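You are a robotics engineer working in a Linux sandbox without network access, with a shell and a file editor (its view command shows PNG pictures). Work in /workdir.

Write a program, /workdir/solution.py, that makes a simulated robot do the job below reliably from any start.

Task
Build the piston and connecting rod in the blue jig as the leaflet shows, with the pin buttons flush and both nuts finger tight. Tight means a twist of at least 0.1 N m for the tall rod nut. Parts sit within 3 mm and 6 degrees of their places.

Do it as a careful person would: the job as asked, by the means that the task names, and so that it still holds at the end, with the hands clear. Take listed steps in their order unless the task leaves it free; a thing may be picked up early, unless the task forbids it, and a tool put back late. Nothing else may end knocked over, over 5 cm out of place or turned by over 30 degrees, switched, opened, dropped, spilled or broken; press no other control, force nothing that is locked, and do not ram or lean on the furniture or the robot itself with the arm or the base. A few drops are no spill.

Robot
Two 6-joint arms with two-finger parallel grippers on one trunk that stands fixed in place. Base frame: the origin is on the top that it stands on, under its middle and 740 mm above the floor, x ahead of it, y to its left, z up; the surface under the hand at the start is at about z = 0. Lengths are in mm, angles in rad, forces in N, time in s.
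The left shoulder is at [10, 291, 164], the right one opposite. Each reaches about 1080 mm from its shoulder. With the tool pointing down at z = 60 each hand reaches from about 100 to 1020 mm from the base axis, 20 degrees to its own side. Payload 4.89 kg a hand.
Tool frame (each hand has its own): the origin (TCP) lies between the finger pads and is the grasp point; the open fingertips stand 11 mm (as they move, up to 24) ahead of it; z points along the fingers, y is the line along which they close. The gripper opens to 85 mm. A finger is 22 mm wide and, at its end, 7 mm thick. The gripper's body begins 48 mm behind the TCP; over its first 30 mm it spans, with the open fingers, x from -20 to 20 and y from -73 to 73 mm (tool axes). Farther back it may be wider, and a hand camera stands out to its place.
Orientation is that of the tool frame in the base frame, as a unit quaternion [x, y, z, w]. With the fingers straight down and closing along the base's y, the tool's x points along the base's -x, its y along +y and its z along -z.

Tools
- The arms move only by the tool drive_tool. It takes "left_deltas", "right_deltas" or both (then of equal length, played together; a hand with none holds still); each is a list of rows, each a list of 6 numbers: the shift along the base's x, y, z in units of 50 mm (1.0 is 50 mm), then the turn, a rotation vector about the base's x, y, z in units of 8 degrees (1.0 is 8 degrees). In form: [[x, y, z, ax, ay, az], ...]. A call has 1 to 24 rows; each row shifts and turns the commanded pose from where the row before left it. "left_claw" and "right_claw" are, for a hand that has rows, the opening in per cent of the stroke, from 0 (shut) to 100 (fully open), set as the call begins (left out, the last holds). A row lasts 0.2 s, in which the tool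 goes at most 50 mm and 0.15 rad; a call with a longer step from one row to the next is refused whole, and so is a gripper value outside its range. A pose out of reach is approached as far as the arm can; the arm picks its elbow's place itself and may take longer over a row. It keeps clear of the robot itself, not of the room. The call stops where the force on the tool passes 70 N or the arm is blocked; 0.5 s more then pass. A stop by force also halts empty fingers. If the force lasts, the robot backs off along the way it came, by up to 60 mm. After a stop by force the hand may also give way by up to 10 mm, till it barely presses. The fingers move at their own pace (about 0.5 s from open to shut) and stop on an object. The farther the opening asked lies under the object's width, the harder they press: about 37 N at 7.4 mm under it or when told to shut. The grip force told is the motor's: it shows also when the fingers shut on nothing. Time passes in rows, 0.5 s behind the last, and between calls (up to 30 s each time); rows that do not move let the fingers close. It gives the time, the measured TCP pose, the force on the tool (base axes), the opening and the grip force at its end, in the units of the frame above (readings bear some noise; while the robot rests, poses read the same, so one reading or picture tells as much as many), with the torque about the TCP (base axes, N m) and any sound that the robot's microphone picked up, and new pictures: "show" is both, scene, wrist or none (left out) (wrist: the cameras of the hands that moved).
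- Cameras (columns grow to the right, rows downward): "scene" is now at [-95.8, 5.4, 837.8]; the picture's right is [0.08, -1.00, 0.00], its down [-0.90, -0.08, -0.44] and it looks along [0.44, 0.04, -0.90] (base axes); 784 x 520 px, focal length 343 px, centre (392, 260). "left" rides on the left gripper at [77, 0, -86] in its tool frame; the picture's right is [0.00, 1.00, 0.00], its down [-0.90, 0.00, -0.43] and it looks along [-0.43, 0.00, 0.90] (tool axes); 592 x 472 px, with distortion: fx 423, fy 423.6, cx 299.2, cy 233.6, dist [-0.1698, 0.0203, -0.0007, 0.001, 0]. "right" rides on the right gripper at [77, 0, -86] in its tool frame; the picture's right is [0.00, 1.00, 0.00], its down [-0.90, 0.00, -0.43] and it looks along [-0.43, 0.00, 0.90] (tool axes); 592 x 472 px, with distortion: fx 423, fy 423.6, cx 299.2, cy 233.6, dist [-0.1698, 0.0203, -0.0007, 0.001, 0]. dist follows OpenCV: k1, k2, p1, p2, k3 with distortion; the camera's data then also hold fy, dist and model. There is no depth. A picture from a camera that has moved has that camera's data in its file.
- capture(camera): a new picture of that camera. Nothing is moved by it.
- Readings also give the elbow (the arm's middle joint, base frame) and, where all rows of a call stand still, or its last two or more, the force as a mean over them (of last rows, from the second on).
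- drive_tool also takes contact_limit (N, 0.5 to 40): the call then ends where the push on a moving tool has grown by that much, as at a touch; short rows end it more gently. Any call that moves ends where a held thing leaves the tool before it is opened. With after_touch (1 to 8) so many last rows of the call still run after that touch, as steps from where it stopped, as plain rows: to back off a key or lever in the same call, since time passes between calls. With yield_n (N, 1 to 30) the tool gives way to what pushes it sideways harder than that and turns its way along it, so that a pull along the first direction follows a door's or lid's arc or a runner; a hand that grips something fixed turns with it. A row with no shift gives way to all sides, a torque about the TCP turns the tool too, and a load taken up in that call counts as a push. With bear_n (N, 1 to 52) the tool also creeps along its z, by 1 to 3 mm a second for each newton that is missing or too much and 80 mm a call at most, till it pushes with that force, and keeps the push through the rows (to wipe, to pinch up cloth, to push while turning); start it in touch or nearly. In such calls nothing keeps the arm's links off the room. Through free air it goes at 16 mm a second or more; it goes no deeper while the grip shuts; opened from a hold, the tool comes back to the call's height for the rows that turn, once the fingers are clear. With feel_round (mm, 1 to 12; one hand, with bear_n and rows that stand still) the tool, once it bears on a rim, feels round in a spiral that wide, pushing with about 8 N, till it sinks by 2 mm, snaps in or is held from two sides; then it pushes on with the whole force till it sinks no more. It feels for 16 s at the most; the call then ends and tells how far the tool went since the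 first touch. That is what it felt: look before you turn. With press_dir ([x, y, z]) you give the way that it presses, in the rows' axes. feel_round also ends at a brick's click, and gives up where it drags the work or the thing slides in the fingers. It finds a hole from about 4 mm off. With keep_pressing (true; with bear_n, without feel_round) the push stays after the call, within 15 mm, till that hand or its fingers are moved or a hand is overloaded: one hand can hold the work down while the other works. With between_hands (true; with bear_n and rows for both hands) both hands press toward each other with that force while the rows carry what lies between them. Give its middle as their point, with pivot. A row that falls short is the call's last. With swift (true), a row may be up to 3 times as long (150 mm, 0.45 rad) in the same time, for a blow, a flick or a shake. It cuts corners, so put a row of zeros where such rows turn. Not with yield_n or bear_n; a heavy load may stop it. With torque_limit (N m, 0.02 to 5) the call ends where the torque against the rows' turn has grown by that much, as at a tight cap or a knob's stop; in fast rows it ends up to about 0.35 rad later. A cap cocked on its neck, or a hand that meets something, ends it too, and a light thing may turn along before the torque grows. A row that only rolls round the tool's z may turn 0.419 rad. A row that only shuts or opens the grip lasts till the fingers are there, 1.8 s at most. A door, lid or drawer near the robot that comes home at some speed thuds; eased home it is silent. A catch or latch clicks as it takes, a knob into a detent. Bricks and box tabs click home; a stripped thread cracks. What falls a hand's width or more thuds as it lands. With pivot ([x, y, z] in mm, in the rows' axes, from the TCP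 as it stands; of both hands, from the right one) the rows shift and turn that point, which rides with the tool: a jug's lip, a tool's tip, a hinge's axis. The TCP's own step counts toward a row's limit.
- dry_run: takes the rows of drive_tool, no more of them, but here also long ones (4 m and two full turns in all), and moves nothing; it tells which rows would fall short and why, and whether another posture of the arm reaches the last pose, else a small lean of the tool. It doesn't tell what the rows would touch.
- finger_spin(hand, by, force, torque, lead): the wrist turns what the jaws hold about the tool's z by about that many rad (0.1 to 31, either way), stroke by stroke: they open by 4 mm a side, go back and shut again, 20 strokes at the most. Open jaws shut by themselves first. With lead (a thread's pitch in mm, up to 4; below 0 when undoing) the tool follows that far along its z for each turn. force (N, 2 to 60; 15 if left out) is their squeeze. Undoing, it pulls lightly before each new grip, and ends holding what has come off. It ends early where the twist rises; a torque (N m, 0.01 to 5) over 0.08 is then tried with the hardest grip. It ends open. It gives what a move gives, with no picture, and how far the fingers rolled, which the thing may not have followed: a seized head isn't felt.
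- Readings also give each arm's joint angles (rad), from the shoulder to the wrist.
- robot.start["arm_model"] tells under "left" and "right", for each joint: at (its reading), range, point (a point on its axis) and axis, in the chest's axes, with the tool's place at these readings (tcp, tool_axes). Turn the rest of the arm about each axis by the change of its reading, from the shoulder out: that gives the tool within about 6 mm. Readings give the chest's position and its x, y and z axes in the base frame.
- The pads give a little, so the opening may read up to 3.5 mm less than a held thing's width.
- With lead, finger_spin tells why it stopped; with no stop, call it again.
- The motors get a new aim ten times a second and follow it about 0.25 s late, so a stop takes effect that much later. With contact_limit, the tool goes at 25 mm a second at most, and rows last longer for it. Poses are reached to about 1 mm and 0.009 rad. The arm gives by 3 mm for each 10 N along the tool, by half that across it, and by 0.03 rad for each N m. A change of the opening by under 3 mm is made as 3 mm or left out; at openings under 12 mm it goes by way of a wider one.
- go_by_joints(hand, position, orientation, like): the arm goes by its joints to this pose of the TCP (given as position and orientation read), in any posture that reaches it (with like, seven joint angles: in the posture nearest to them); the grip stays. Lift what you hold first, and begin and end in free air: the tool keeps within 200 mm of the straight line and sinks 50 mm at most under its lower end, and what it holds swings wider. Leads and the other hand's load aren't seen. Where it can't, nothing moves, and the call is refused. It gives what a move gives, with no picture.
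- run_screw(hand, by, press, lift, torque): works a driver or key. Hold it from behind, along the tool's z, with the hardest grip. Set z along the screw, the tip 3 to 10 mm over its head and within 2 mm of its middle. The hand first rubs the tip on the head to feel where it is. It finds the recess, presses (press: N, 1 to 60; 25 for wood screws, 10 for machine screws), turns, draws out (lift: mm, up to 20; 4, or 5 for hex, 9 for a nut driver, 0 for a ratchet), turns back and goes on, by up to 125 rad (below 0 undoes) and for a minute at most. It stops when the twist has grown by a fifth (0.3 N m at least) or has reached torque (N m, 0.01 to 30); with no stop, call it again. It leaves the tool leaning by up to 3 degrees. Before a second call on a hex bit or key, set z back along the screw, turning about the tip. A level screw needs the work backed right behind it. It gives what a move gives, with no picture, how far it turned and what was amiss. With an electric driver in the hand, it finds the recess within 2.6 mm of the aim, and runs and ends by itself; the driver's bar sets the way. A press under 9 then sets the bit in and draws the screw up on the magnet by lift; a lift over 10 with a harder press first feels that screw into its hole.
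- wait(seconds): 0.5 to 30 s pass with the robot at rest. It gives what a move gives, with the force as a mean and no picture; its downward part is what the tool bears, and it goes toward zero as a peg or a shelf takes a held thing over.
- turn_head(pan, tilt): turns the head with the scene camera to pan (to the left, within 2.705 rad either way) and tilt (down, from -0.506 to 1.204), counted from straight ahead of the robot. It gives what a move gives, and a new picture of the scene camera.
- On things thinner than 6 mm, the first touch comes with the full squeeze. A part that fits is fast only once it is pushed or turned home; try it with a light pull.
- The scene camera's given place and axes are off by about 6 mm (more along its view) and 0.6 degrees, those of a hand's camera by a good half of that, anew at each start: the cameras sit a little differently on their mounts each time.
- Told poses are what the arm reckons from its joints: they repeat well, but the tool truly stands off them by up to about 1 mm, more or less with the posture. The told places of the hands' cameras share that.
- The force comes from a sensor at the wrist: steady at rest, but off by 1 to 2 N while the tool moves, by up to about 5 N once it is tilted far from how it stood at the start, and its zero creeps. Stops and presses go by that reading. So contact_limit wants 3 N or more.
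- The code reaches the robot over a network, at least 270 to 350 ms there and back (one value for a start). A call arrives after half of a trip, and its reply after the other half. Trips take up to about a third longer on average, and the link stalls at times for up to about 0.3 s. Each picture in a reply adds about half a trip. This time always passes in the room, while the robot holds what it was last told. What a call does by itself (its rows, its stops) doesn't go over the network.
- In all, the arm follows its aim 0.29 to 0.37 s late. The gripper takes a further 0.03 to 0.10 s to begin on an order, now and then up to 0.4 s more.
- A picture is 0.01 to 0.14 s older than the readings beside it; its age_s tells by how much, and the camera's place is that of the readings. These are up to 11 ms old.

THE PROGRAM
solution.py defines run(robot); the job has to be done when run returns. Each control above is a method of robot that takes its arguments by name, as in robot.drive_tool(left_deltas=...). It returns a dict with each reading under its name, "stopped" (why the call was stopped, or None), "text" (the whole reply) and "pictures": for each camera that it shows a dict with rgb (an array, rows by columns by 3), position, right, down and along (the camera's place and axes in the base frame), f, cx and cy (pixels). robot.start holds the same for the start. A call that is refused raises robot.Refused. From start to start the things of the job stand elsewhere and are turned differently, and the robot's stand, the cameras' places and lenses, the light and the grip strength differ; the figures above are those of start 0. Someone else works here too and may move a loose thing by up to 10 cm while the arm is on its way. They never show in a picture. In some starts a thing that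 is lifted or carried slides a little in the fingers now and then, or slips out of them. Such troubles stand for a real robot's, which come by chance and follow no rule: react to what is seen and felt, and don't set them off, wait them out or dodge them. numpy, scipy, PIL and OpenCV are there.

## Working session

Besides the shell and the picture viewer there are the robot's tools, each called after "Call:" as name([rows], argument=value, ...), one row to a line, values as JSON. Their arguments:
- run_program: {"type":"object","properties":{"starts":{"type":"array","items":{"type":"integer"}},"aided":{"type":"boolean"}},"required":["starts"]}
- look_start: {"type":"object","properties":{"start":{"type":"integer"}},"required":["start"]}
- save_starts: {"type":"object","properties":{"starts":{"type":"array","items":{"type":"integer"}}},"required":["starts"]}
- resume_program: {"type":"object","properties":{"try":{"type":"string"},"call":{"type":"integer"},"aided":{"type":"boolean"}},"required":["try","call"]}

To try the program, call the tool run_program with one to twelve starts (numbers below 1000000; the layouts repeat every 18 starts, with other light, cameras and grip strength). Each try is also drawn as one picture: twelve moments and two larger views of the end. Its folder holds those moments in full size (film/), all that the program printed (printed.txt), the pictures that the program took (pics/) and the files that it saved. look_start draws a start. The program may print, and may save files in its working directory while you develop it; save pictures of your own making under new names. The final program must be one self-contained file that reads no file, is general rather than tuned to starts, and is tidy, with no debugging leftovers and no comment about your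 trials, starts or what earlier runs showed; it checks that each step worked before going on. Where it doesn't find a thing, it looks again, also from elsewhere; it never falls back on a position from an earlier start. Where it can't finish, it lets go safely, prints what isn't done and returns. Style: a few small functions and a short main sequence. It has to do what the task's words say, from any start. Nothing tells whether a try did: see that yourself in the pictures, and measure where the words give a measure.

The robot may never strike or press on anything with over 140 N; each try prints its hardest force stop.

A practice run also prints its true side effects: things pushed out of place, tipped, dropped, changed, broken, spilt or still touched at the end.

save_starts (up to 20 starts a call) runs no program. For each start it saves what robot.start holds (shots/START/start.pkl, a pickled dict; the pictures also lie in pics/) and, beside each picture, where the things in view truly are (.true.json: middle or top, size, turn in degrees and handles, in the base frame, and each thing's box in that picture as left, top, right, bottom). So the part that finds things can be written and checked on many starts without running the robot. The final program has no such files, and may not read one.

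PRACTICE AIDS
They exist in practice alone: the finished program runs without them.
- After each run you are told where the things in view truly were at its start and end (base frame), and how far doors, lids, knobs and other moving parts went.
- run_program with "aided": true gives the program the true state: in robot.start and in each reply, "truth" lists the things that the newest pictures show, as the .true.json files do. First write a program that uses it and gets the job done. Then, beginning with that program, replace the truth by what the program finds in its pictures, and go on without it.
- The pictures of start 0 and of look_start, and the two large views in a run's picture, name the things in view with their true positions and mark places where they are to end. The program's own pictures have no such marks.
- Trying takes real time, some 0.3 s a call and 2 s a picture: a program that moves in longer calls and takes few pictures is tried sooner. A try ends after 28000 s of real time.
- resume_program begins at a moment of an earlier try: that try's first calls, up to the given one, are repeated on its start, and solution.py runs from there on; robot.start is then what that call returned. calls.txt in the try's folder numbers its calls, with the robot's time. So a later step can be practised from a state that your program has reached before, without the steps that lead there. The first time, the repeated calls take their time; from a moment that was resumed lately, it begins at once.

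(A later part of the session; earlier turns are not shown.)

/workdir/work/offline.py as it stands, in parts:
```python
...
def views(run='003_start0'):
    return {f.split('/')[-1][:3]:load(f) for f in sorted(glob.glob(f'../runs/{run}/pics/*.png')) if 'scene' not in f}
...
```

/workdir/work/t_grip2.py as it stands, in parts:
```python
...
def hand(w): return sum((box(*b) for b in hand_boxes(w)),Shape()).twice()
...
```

Call:
run_program(starts=[19,20,23,25,30,4], aided=true)

```text
start 19: the program ran to its end; ended at 3020 s after 847 calls; force stops 0; side effects: none; picture: runs/022_start19/film.png
truly, at the start (base frame, mm): new piston middle [286.0, -147.0, 24.0], turned 133.0 degrees; connecting rod middle [21.0, -158.0, 80.0], turned 87.0 degrees; gudgeon pin middle [205.0, -339.0, 38.0], turned 75.0 degrees; bearing shell middle [197.0, 229.0, 32.0], turned 61.0 degrees; crankpin gauge middle [168.0, 176.0, 44.0], turned 61.0 degrees; bearing shell middle [223.0, 277.0, 24.0], turned 61.0 degrees; rod cap middle [312.0, 190.0, 30.0], turned 161.0 degrees; tall rod nut middle [300.0, 3.0, 8.0], turned -30.0 degrees
truly, at the end (base frame, mm): new piston middle [178.0, -30.0, 60.0], turned 90.0 degrees; connecting rod middle [178.0, -30.0, 117.0], turned 89.0 degrees; pin button middle [178.0, -10.0, 63.0], turned 179.0 degrees; bearing shell middle [179.0, -30.0, 162.0], turned 89.0 degrees; rod cap middle [178.0, -30.0, 169.0], turned 89.0 degrees; tall rod nut middle [149.0, -30.0, 178.0], turned -46.0 degrees; tall rod nut middle [206.0, -30.0, 178.0], turned -15.0 degrees

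start 20: the program ran to its end; ended at 1117 s after 428 calls; force stops 0; side effects: none; picture: runs/022_start20/film.png
truly, at the start (base frame, mm): new piston middle [304.0, -27.0, 24.0], turned -26.0 degrees; connecting rod middle [163.0, -109.0, 80.0], turned 79.0 degrees; gudgeon pin middle [290.0, -243.0, 38.0], turned 95.0 degrees; bearing shell middle [207.0, 325.0, 32.0], turned 77.0 degrees; crankpin gauge middle [194.0, 266.0, 44.0], turned 77.0 degrees; bearing shell middle [219.0, 378.0, 24.0], turned 77.0 degrees; rod cap middle [180.0, 187.0, 18.0], turned 173.0 degrees; tall rod nut middle [46.0, 80.0, 8.0], turned 29.0 degrees; tall rod nut middle [260.0, 265.0, 20.0], turned 40.0 degrees; blue tappet holder middle [225.0, 832.0, 8.0], turned 90.0 degrees
truly, at the end (base frame, mm): new piston middle [178.0, 70.0, 60.0], turned -89.0 degrees; connecting rod middle [178.0, 70.0, 117.0], turned 89.0 degrees; pin button middle [177.0, 90.0, 63.0], turned -179.0 degrees; bearing shell middle [178.0, 70.0, 162.0], turned 89.0 degrees; rod cap middle [177.0, 70.0, 169.0], turned 89.0 degrees; tall rod nut middle [206.0, 70.0, 178.0], turned -17.0 degrees; tall rod nut middle [149.0, 70.0, 178.0], turned -18.0 degrees

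start 23: the program ran to its end; ended at 1212 s after 504 calls; force stops 0; side effects: none; picture: runs/022_start23/film.png
truly, at the start (base frame, mm): new piston middle [54.0, 191.0, 24.0], turned -127.0 degrees; connecting rod middle [165.0, 136.0, 80.0], turned -84.0 degrees; gudgeon pin middle [191.0, 311.0, 38.0], turned -63.0 degrees; bearing shell middle [283.0, -280.0, 32.0], turned -85.0 degrees; crankpin gauge middle [277.0, -220.0, 44.0], turned -85.0 degrees; bearing shell middle [288.0, -335.0, 24.0], turned -85.0 degrees; rod cap middle [369.0, -367.0, 10.0], turned 58.0 degrees; tall rod nut middle [114.0, -99.0, 8.0], turned -126.0 degrees; tall rod nut middle [63.0, -286.0, 8.0], turned 90.0 degrees; leaflet middle [498.0, -55.0, 133.0], turned -105.0 degrees
truly, at the end (base frame, mm): new piston middle [172.0, -20.0, 60.0], turned -90.0 degrees; connecting rod middle [172.0, -20.0, 117.0], turned -89.0 degrees; pin button middle [172.0, -3.0, 63.0], turned 0.0 degrees; bearing shell middle [170.0, -20.0, 162.0], turned -89.0 degrees; rod cap middle [171.0, -20.0, 169.0], turned 91.0 degrees; tall rod nut middle [143.0, -20.0, 178.0], turned 164.0 degrees; tall rod nut middle [200.0, -20.0, 178.0], turned 102.0 degrees

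start 25: the program ran to its end; ended at 1517 s after 537 calls; force stops 0; side effects: none; picture: runs/022_start25/film.png
truly, at the start (base frame, mm): new piston middle [406.0, -26.0, 24.0], turned -57.0 degrees; connecting rod middle [360.0, 136.0, 80.0], turned -69.0 degrees; gudgeon pin middle [197.0, 313.0, 38.0], turned -64.0 degrees; pin button middle [321.0, -191.0, 38.0], turned 86.0 degrees; bearing shell middle [416.0, -270.0, 32.0], turned -93.0 degrees; crankpin gauge middle [420.0, -210.0, 44.0], turned -93.0 degrees; bearing shell middle [413.0, -324.0, 24.0], turned -93.0 degrees; rod cap middle [334.0, -132.0, 24.0], turned -153.0 degrees; tall rod nut middle [318.0, -48.0, 18.0], turned -35.0 degrees; tall rod nut middle [165.0, -33.0, 8.0], turned -109.0 degrees; bearing board middle [371.0, -262.0, 24.0], turned -93.0 degrees; leaflet middle [623.0, 23.0, 133.0], turned -97.0 degrees; rod rack middle [360.0, 136.0, 51.0], turned -69.0 degrees
truly, at the end (base frame, mm): new piston middle [272.0, -20.0, 60.0], turned -91.0 degrees; connecting rod middle [272.0, -20.0, 117.0], turned -89.0 degrees; pin button middle [272.0, 0.0, 63.0], turned -175.0 degrees; bearing shell middle [271.0, -20.0, 162.0], turned -89.0 degrees; rod cap middle [272.0, -20.0, 169.0], turned -89.0 degrees; tall rod nut middle [244.0, -20.0, 178.0], turned -140.0 degrees
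Stopped, as the second nut cannot be taken. Not done: second nut, pressing the buttons flush again.

start 30: the program ran to its end; ended at 848 s after 373 calls; force stops 0; side effects: none; picture: runs/022_start30/film.png
truly, at the start (base frame, mm): new piston middle [458.0, 214.0, 24.0], turned 92.0 degrees; connecting rod middle [294.0, 87.0, 80.0], turned -101.0 degrees; gudgeon pin middle [184.0, 248.0, 38.0], turned -90.0 degrees; bearing shell middle [286.0, -311.0, 32.0], turned -91.0 degrees; crankpin gauge middle [287.0, -251.0, 44.0], turned -91.0 degrees; bearing shell middle [285.0, -366.0, 24.0], turned -91.0 degrees; rod cap middle [312.0, -456.0, 18.0], turned -32.0 degrees; tall rod nut middle [139.0, -64.0, 7.0], turned 92.0 degrees; tall rod nut middle [327.0, -46.0, 8.0], turned -133.0 degrees; leaflet middle [550.0, -61.0, 133.0], turned -94.0 degrees; rod rack middle [294.0, 87.0, 51.0], turned -101.0 degrees
truly, at the end (base frame, mm): new piston middle [221.0, -70.0, 60.0], turned 90.0 degrees; connecting rod middle [222.0, -70.0, 117.0], turned -90.0 degrees; gudgeon pin middle [222.0, -70.0, 63.0], turned 90.0 degrees; pin button middle [216.0, 90.0, 9.0], turned 55.0 degrees; bearing shell middle [286.0, -311.0, 32.0], turned -91.0 degrees; crankpin gauge middle [287.0, -251.0, 44.0], turned -91.0 degrees; bearing shell middle [285.0, -366.0, 24.0], turned -91.0 degrees; rod cap middle [312.0, -456.0, 18.0], turned -32.0 degrees; tall rod nut middle [139.0, -64.0, 7.0], turned 92.0 degrees; tall rod nut middle [327.0, -46.0, 8.0], turned -133.0 degrees
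Stopped, as the first button is not where it was. Not done: pin buttons, lower shell, gauge, upper shell, cap, first nut, second nut, pressing the buttons flush again.

start 4: the program ran to its end; ended at 799 s after 367 calls; force stops 0; side effects: none; picture: runs/022_start4/film.png
truly, at the start (base frame, mm): new piston middle [383.0, -116.0, 24.0], turned -15.0 degrees; connecting rod middle [321.0, 81.0, 80.0], turned -118.0 degrees; gudgeon pin middle [253.0, 270.0, 38.0], turned -82.0 degrees; bearing shell middle [386.0, -299.0, 32.0], turned -77.0 degrees; crankpin gauge middle [372.0, -240.0, 44.0], turned -77.0 degrees; bearing shell middle [399.0, -352.0, 24.0], turned -77.0 degrees; rod cap middle [225.0, -123.0, 28.0], turned -124.0 degrees; tall rod nut middle [200.0, -199.0, 8.0], turned -103.0 degrees; tall rod nut middle [302.0, -123.0, 18.0], turned 97.0 degrees; leaflet middle [564.0, 27.0, 133.0], turned -90.0 degrees; rod rack middle [321.0, 81.0, 51.0], turned -118.0 degrees
truly, at the end (base frame, mm): new piston middle [272.0, -71.0, 60.0], turned -90.0 degrees; connecting rod middle [272.0, -70.0, 117.0], turned -90.0 degrees; gudgeon pin middle [272.0, -72.0, 63.0], turned 90.0 degrees; pin button middle [218.0, 0.0, 6.0], turned 93.0 degrees; bearing shell middle [386.0, -299.0, 32.0], turned -77.0 degrees; crankpin gauge middle [372.0, -240.0, 44.0], turned -77.0 degrees; bearing shell middle [399.0, -352.0, 24.0], turned -77.0 degrees; rod cap middle [225.0, -123.0, 28.0], turned -124.0 degrees; tall rod nut middle [200.0, -199.0, 8.0], turned -103.0 degrees; tall rod nut middle [302.0, -123.0, 18.0], turned 97.0 degrees
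Stopped, as the first button cannot be taken. Not done: pin buttons, lower shell, gauge, upper shell, cap, first nut, second nut, pressing the buttons flush again.
```

```bash
cd /workdir
for s in 30 4; do echo "== $s"; awk '/===== pin b/,0' runs/022_start$s/log.txt | grep -v -E "sighted|pic [0-9]+ (left|right)$" | cut -c1-150 | head -42; done
```

```text
== 30
 304.4 ===== pin buttons cpu 111.73 MB 389 20:59
 322.9 press 1 5.50 [14.7 -15.1 13.5 | -115.2 115.2 22.4] -0.94 (-0.20 -4.0 0.80) False
 332.3 take first button left [-0.0 -7.8 17.5 | 127.3 -127.3 0.0] 28 8.50 (4.0 30.0)
 332.3 confirm pin board [0.6 1.5 0.2 | -0.0 0.0 -0.0] 0.78
 332.3 confirm first button [-0.1 -0.0 0.0 | -0.0 -0.0 -0.2] 0.72
 341.5 SETBACK the left arm did not get there (it fell short)
 358.1 press 1 5.50 [14.7 -15.1 13.5 | -115.2 115.2 22.4] -0.84 (0.00 -3.0 -0.30) False
 363.6 pic 28 left TRUE-belief (1.7 1.5 -0.94) tilt 86 yaw -5.00
 363.6 in hand first button (0.00 -0.08 -0.04 1.1 0.00 -0.43) -> (-0.05 0.03 -0.22) 0.43
 370.2 feed first button (0.00 0.00 0.00) -0.17 (0.40 3.0 0.40)
 385.7 press -1 0 [-0.0 -19.0 17.6 | -115.2 115.2 22.4] -0.80 (1.0 6.1 -0.50) False
 392.2 pic 29 left piston -0 t0 on pin -0 t5 button -160 t180 button 166 t94
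 392.2 brass 0.94
 410.2 brass 0.97
 410.2 SETBACK the first button is not in its place
 414.2 locate first button [215.8 92.4 0.2 | 91.5 7.7 7.8] 0.55
 424.4 closely first button [216.3 90.3 0.0 | 89.8 7.8 7.8] 0.59
 424.4 brass 2.33
 442.6 take first button right [-6.1 35.5 -3.5 | 87.8 -23.5 23.5] 21.60 67 (0.00 0.00)
 442.6 confirm first button [0.0 0.0 0.0 | -0.0 -0.0 -0.0] 0.00
 442.6 SETBACK the first button is not where it was
 450.2 locate first button [265.9 124.5 17.9 | -1.1 -16.7 169.4] 0.36
 468.0 closely first button [254.0 121.6 10.1 | 90.0 0.2 0.2] 0.25
 468.0 brass 1.08
 468.0 brass 1.06
 468.0 locate first button [215.3 89.2 -0.0 | 89.8 7.7 7.7] 0.50
 482.9 closely first button [216.0 89.9 0.4 | 89.0 -1.7 2.7] 0.63
 482.9 brass 2.66
 501.2 take first button right [-0.0 35.5 0.0 | 90.0 0.0 0.0] 21.60 60 (3.0 0.00)
 501.2 confirm first button [0.0 -0.0 0.0 | -0.0 -0.0 0.0] 0.00
 501.2 SETBACK the first button is not where it was
 508.8 locate first button [217.2 88.7 0.4 | -3.2 -123.1 -126.9] 0.48
 524.9 closely first button [216.1 90.1 0.4 | 90.7 6.2 11.1] 0.62
 524.9 brass 2.58
 542.1 take first button right [-0.0 35.5 -0.0 | 87.8 -23.5 23.5] 21.60 60 (3.2 0.00)
 542.1 confirm first button [-0.0 0.0 0.0 | -0.0 0.0 -0.0] 0.00
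 542.1 SETBACK the first button is not where it was
 549.6 locate first button [215.5 89.9 0.4 | 90.7 6.1 10.9] 0.47
 565.6 closely first button [215.5 89.9 2.2 | 91.6 -1.1 4.3] 0.64
 565.6 brass 3.02
 584.2 take first button right [-0.0 35.5 0.0 | 90.0 0.0 0.0] 21.60 60 (3.8 0.00)
 584.2 confirm first button [-0.0 0.0 0.0 | 0.0 -0.0 0.0] 0.00
== 4
 428.5 ===== pin buttons cpu 130.36 MB 395 21:02
 449.5 press 1 5.50 [14.7 -15.1 13.5 | -115.2 115.2 22.4] -1.28 (-1.0 -3.4 0.60) False
 459.4 take first button left [-0.0 -7.8 17.5 | 127.3 -127.3 0.0] 28 8.50 (4.0 30.0)
 459.4 confirm pin board [-0.2 0.5 -0.3 | -0.0 0.0 -0.0] 0.73
 459.4 confirm first button [-0.0 -0.0 -0.0 | -0.0 -0.0 -0.1] 0.60
 479.9 pic 32 left TRUE-belief (-0.26 -0.84 4.7) tilt 90 yaw 179.00
 479.9 in hand first button (-0.21 -0.87 0.30 -0.52 0.00 -0.45) -> (-0.61 -0.32 0.93) 0.52
 486.4 feed first button (0.00 0.00 0.00) 2.15 (-3.2 2.7 -0.10)
 489.7 feed first button (0.02 0.00 1.5) 0.85 (-3.6 3.8 -0.30)
 508.7 press -1 0 [-0.0 -19.0 17.6 | -115.2 115.2 22.4] -2.28 (-0.50 7.3 2.7) False
 515.4 pic 33 left piston 2 t0 on pin 3 t31 button -69 t74 button 182 t94
 515.4 brass 0.97
 533.9 brass 0.96
 533.9 SETBACK the first button is not in its place
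 538.2 locate first button [214.1 0.9 0.3 | 87.7 -7.4 -8.8] 0.55
 550.8 closely first button [210.4 -0.1 8.1 | -13.3 12.7 -80.5] 0.52
 550.8 brass 1.92
 550.8 SETBACK the first button cannot be taken
 559.2 locate first button [210.3 0.2 8.1 | -12.5 14.0 -89.1] 0.60
 573.4 closely first button [210.2 -0.6 9.0 | -16.4 12.5 -78.1] 0.60
 573.4 brass 1.82
 573.4 SETBACK the first button cannot be taken
 582.1 locate first button [210.3 0.1 9.0 | -16.5 12.2 -76.7] 0.54
 596.7 closely first button [210.2 -0.6 9.2 | -16.4 12.6 -78.9] 0.61
 596.7 brass 1.86
 596.7 SETBACK the first button cannot be taken
 605.5 locate first button [210.2 -0.6 9.1 | -16.4 12.6 -79.0] 0.58
 619.7 closely first button [210.0 -0.2 9.1 | -16.4 12.6 -79.1] 0.66
 619.7 brass 1.84
 619.7 SETBACK the first button cannot be taken
 628.4 locate first button [210.2 -0.4 9.1 | -16.4 12.5 -78.3] 0.59
 642.5 closely first button [210.1 -0.2 9.3 | -16.1 13.2 -82.3] 0.65
 642.5 brass 1.81
 642.5 SETBACK the first button cannot be taken
 652.8 locate first button [210.1 -0.1 9.3 | -16.2 13.0 -81.2] 0.66
 667.1 closely first button [210.2 -0.4 9.6 | -16.3 12.7 -79.7] 0.59
 667.1 brass 1.81
 667.1 SETBACK the first button cannot be taken
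 676.8 locate first button [210.5 -0.7 9.6 | -16.5 12.4 -77.6] 0.63
 691.2 closely first button [210.2 -0.6 9.8 | -16.3 12.8 -80.0] 0.59
 691.2 brass 1.85
 691.2 SETBACK the first button cannot be taken
```

```bash
cd /workdir; for s in 19 20 23 25; do echo "== $s"; awk '/===== pin c/,/===== lower/' runs/022_start$s/log.txt | grep -E "feed|press|brass|SETB|take|t[0-9]+ button" | sed 's/\[[^]]*\]//' | cut -c1-110 | head -24; done
```

```text
== 19
 324.9 take pin right  28 7 (33.2 15.0)
 359.7 feed pin (0.00 0.00 0.00) -3.91 (0.00 -2.0 -0.10)
 375.2 press -1 5.50  -1.81 (0.00 -3.0 0.40) False
 405.0 take first button left  28 28.50 (31.5 29.0)
 415.4 SETBACK the left arm did not get there (it fell short)
 448.2 press 1 5.50  -1.88 (1.9 2.3 0.30) False
 460.2 take first button right  28 28.50 (0.72 15.0)
 476.9 SETBACK the right arm did not get there (stopped in row 4 (right hand): the held thing left the tool; t
 503.9 brass 1.64
 524.7 press 1 5.50  -1.58 (0.80 1.2 -0.50) False
 536.8 take first button right  28 28.50 (3.3 15.0)
 562.8 feed first button (0.00 0.00 0.00) -2.64 (0.40 -2.5 -0.40)
 577.9 press -1 0  -1.12 (-0.90 -4.4 1.0) False
 584.7 pic 40 right piston 1 t0 on pin 2 t24 button -17 t90
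 584.7 brass 2.74
 604.6 press -1 0  -1.72 (-0.50 -3.2 1.1) False
 613.7 take second button left  28 8.50 (4.0 0.00)
 635.9 feed second button (0.00 0.00 0.00) -2.88 (0.50 0.00 -1.8)
 652.4 press 1 0  -0.95 (0.60 2.0 0.30) True
 658.8 pic 43 right piston -0 t0 on pin 2 t23 button -17 t90 button 124 t74
 658.8 brass 2.83
 660.7 pic 44 left piston -0 t0 on pin 2 t23 button -17 t90 button 124 t74
 660.7 brass 1.00
 680.5 brass 0.96
== 20
 283.1 take pin right  28 7 (0.00 0.00)
 308.4 feed pin (0.00 0.00 0.00) 26.33 (-0.10 -0.60 0.10)
 314.8 feed pin (0.02 0.00 1.5) -3.77 (-0.50 -2.8 -1.2)
 330.4 press -1 5.50  -1.12 (0.80 -4.8 0.80) False
 355.0 press 1 5.50  -1.54 (-0.40 4.7 1.3) False
 364.3 take first button right  28 8.50 (30.2 0.00)
 387.2 feed first button (0.00 0.00 0.00) -1.18 (-0.70 -1.5 -1.1)
 402.4 press -1 0  -0.41 (1.7 -2.0 -0.50) True
 409.1 pic 27 right piston 1 t0 on pin 2 t1 button -17 t90 button 161 t94
 409.1 brass 3.11
 428.2 press -1 0  -1.61 (0.50 -4.6 -0.10) False
 437.4 take second button left  28 8.50 (4.0 0.00)
 461.3 feed second button (0.00 0.00 0.00) -2.55 (0.60 2.1 -0.10)
 481.1 press 1 0  1.54 (1.0 2.1 0.50) True
 487.6 pic 30 right piston -0 t0 on pin 1 t2 button -17 t90 button 20 t90
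 487.6 brass 2.93
 489.7 pic 31 left piston -0 t0 on pin 1 t2 button -17 t90 button 20 t90
 489.7 brass 2.27
== 23
 236.6 take pin right  28 7 (0.00 0.00)
 262.7 feed pin (0.00 0.00 0.00) 24.74 (-0.50 -0.90 0.10)
 268.7 feed pin (0.01 -0.00 1.5) -3.66 (0.50 0.90 0.50)
 295.7 press -1 5.50  -1.19 (1.7 1.2 0.60) True
 317.2 press 1 5.50  -1.83 (-0.10 -3.3 -0.50) False
 325.2 take first button left  28 8.50 (30.2 30.0)
 348.8 feed first button (0.00 0.00 0.00) -1.19 (0.60 1.5 -0.50)
 364.3 press -1 0  -0.10 (0.90 2.0 0.90) True
 370.7 pic 27 left piston -0 t0 on pin -0 t14 button -75 t74
 370.7 brass 0.92
 382.9 brass 0.93
 382.9 SETBACK the first button is not in its place
 399.6 brass 1.00
 399.6 brass 0.95
 420.0 brass 2.66
 438.5 press 1 5.50  -1.93 (-1.1 -4.2 0.00) False
 446.4 take first button left  28 28.50 (2.0 15.0)
 470.3 feed first button (0.00 0.00 0.00) -1.87 (1.2 0.20 0.50)
 484.1 press -1 0  -0.60 (0.90 5.8 2.0) False
 490.8 pic 36 left piston -1 t0 on pin 1 t14 button -18 t90
 490.8 brass 3.31
 511.1 press -1 0  -0.80 (1.0 1.4 0.50) True
 520.4 take second button right  28 8.50 (30.2 0.00)
 540.7 feed second button (0.00 0.00 0.00) -2.76 (-0.10 -2.0 0.50)
== 25
 251.3 take pin left  28 7 (15.0 15.0)
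 281.0 feed pin (0.00 0.00 0.00) 20.31 (-0.50 1.1 1.1)
 286.5 feed pin (0.01 -0.00 1.5) -5.29 (-0.70 1.2 -0.80)
 304.2 press -1 5.50  -2.59 (-1.4 1.2 -0.90) True
 325.5 press 1 5.50  -1.91 (-2.0 -3.3 0.20) False
 334.1 take first button left  28 8.50 (30.2 30.0)
 359.7 feed first button (0.00 0.00 0.00) -1.14 (1.8 0.80 1.0)
 377.3 press -1 0  -2.13 (-0.40 6.9 -0.50) False
 383.8 pic 27 left piston -0 t0 on pin 2 t0 button -17 t90 button 172 t94
 383.8 brass 2.73
 402.4 press -1 0  -3.03 (-0.20 5.8 0.40) False
 410.5 take second button right  28 8.50 (4.0 0.00)
 423.6 SETBACK the second button has slid too far in the fingers
 444.0 press -1 0  -2.63 (-1.1 4.1 -0.20) False
 455.8 feed second button (0.00 0.00 0.00) -0.73 (-0.60 -1.2 -0.30)
 471.4 press 1 0  -1.24 (-2.1 -3.4 0.10) False
 477.9 pic 31 left piston -0 t0 on pin 3 t1 button -16 t90 button 78 t74
 477.9 brass 2.72
 479.9 pic 32 right piston -0 t0 on pin 3 t1 button -16 t90 button 78 t74
 479.9 brass 0.91
 492.2 brass 0.92
 492.2 SETBACK the second button is not in its place
 511.1 brass 1.48
 531.5 press -1 0  -1.83 (-0.40 2.6 -0.40) False
```

```bash
cd /workdir; awk '$1>333 && $1<393' runs/022_start30/moves.txt | cut -c1-200; echo; awk '$1>628 && $1<657' runs/022_start19/moves.txt | cut -c1-200; grep -n -E "^(1[5-9][0-9]) " runs/022_start30/calls.txt | awk '$2>362 && $2<387' | tr '\n' ';'; grep -c SOUND runs/022*/log.txt
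```

```text
 334.4 left n1 [241.4 259.1 94.5 | 125.5 125.0 -4.3] miss (0.55 0.37 -0.08 0.03 -0.09 -0.00) F (-0.70 0.30 0.40) w 28.3  
 335.6 left n1 [240.5 259.1 94.3 | 125.5 125.0 -4.3] miss (-0.35 0.37 -0.28 0.03 -0.09 -0.00) F (-0.80 0.10 0.50) w 28.3  
 338.1 left n8 [240.5 255.8 54.8 | 125.6 125.0 -4.3] miss (-0.34 -0.14 0.12 0.11 -0.01 -0.00) F (-0.90 0.80 1.1) w 28.3 {'contact_limit': 9} 
 339.5 left n1 [240.6 255.8 54.8 | 125.5 125.0 -4.3] miss (-0.24 -0.14 0.12 0.03 -0.09 -0.00) F (-0.70 0.70 0.80) w 13.9  
 341.5 left n5 [240.7 267.9 53.8 | 125.5 125.0 -4.3] miss (-0.22 -6.0 0.38 0.03 -0.09 -0.00) F (0.10 0.20 0.20) w 13.9 {'contact_limit': 20} 
 344.1 right n8 [235.4 -146.5 76.2 | -115.2 115.4 22.4] miss (-0.38 -0.66 -0.14 -0.08 0.10 -0.09) F (0.10 0.50 0.30) w 21.6 {'contact_limit': 25} 
 346.0 left n2 [240.4 267.7 109.8 | 125.6 125.0 -4.3] miss (-0.30 -0.20 -0.23 0.08 0.08 -0.00) F (-0.60 0.10 -0.10) w 13.9  
 350.1 left n16 [510.3 440.9 522.0 | -30.9 177.2 -0.4] miss (0.40 -0.25 -0.03 -0.21 -0.15 -0.19) F (-0.20 0.40 0.70) w 13.9  
 351.8 right n1 [234.9 -146.7 109.5 | -115.1 115.5 22.4] miss (-0.88 -0.86 -0.47 -0.06 0.11 -0.17) F (-0.30 0.30 -0.70) w 21.6  
 353.3 right n3 [236.1 -145.8 76.7 | -115.1 115.1 22.4] miss (0.32 0.04 0.36 0.10 -0.08 -0.04) F (-1.0 -0.40 0.50) w 21.6  
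 358.1 right n19 [236.0 -111.0 76.5 | -115.1 115.1 22.2] miss (0.23 -2.2 0.16 0.10 -0.24 -0.07) F (0.00 -3.0 -0.30) w 21.6 {'contact_limit': 7} 
 363.6 left n19 [229.7 -4.2 78.9 | -110.2 -110.6 29.6] miss (-0.10 -0.22 0.03 0.04 -0.00 0.13) F (-0.50 2.4 0.40) w 13.9  
 365.9 left n1 [228.6 -4.7 78.6 | -109.9 -111.7 31.0] miss (0.21 -0.27 -0.24 0.14 0.11 -0.09) F (-0.40 2.0 -0.30) w 13.9  
 370.2 left n18 [228.4 -30.6 78.6 | -109.8 -111.8 31.0] miss (-0.01 7.8 -0.24 0.17 0.09 -0.01) F (0.40 3.0 0.40) w 13.9 {'contact_limit': 7} stopped in row 17 (left hand): the force on the tool change
 371.6 left n1 [228.4 -30.6 78.5 | -109.8 -111.8 31.0] miss (0.00 0.00 -0.10 0.00 0.00 0.00) F (0.40 1.8 0.60) w 22.1  
 374.3 left n9 [248.5 -29.1 114.4 | -109.8 -111.8 31.0] miss (0.06 0.50 1.2 0.00 0.00 0.00) F (-0.60 1.3 -0.20) w 22.1 {'contact_limit': 25} 
 376.6 left n3 [248.0 -28.8 230.8 | -110.1 -112.2 30.9] miss (-0.44 0.80 0.77 -0.21 -0.41 0.14) F (-0.30 2.2 0.20) w 22.1  
 377.9 left n1 [248.1 -28.9 230.5 | -110.0 -111.9 31.0] miss (-0.12 0.30 0.09 -0.05 0.05 -0.03) F (-0.20 2.0 0.20) w 6.5  
 380.9 left n10 [220.9 9.2 81.1 | 115.0 115.2 -22.7] miss (-0.16 -0.00 0.55 -0.27 0.10 0.04) F (-0.50 1.0 0.30) w 6.5  
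 385.7 left n19 [220.5 -25.6 80.5 | 115.4 115.4 -22.1] miss (-0.57 2.2 -0.05 0.30 0.00 -0.02) F (1.0 6.1 -0.50) w 6.5 {'contact_limit': 7} 
 388.2 left n8 [221.3 9.6 80.6 | 115.0 115.4 -22.6] miss (0.24 0.40 0.05 -0.09 0.11 0.12) F (-0.50 0.90 0.30) w 6.5 {'contact_limit': 25} 
 390.8 right n8 [236.1 -148.3 76.0 | -115.1 115.1 22.4] miss (0.32 -2.5 -0.34 0.18 -0.16 -0.06) F (0.40 0.10 0.10) w 21.6 {'contact_limit': 25} 
 392.2 left n1 [221.2 9.5 80.5 | 115.1 115.3 -22.4] miss (0.14 0.30 -0.05 0.00 0.02 0.06) F (-0.50 0.70 0.20) w 40.4  

 629.1 left n7 [177.7 36.9 80.9 | -127.4 -127.0 -0.0] miss (-0.04 0.10 -0.24 0.08 0.08 -0.19) F (0.80 -0.40 0.20) w 13.6  
 631.4 left n1 [178.8 36.1 79.8 | 127.8 126.4 -0.5] miss (-0.06 -0.18 -0.36 -0.14 0.08 -0.00) F (0.50 -0.80 -0.20) w 13.6  
 635.9 left n18 [178.9 7.4 80.3 | 128.0 126.2 -0.5] miss (0.03 5.1 0.14 -0.14 0.08 -0.17) F (0.50 0.00 -1.8) w 13.6 {'contact_limit': 7} stopped in row 18 (left hand): the force on the tool changed by
 637.3 left n1 [178.9 7.4 80.3 | 128.0 126.2 -0.4] miss (0.00 0.00 0.00 0.08 -0.08 0.00) F (0.60 -1.1 -1.5) w 21.6  
 639.9 left n8 [178.8 7.6 120.0 | 127.8 126.4 -0.4] miss (-0.16 -0.08 -0.30 0.04 -0.04 0.16) F (0.00 -1.5 -0.70) w 21.6 {'contact_limit': 25} 
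 641.8 left n2 [179.1 7.5 199.9 | 127.8 126.3 -0.5] miss (0.14 -0.18 -0.06 -0.12 -0.04 0.16) F (-0.20 -0.40 -0.10) w 21.6  
 643.2 left n1 [179.1 7.4 200.2 | 127.8 126.4 -0.4] miss (0.07 -0.19 0.27 0.10 -0.02 0.08) F (-0.10 -0.70 -0.10) w 6.8  
 645.8 left n8 [177.2 52.6 78.2 | 110.3 110.3 -29.4] miss (-0.53 0.35 0.54 0.00 -0.16 0.02) F (0.70 0.60 0.80) w 6.8  
 647.0 left n1 [177.2 52.2 77.5 | 110.2 110.5 -29.4] miss (-0.53 -0.05 -0.16 0.00 -0.11 0.17) F (0.80 0.50 0.80) w 6.8  
 652.4 left n19 [177.5 17.3 77.0 | 110.3 110.3 -29.4] miss (-0.25 2.1 -0.66 0.00 -0.16 0.02) F (0.60 2.0 0.30) w 4.8 {'contact_limit': 7} stopped in row 19 (left hand): the force on the tool changed b
 654.8 left n7 [177.2 51.1 77.7 | 110.3 110.3 -29.4] miss (-0.53 -1.1 0.04 0.00 0.00 0.00) F (0.80 -0.30 0.20) w 6.0 {'contact_limit': 25} 
159:159 363.6 s drive_tool;160:160 364.0 s capture;161:161 365.9 s drive_tool;162:162 370.2 s drive_tool;163:163 371.6 s drive_tool;164:164 374.3 s drive_tool;165:165 375.0 s dry_run;166:166 376.6 s drive_tool;167:167 377.9 s drive_tool;168:168 380.9 s drive_tool;169:169 385.7 s drive_tool;runs/022_start19/log.txt:1
runs/022_start20/log.txt:0
runs/022_start23/log.txt:0
runs/022_start25/log.txt:0
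runs/022_start30/log.txt:0
runs/022_start4/log.txt:0
```

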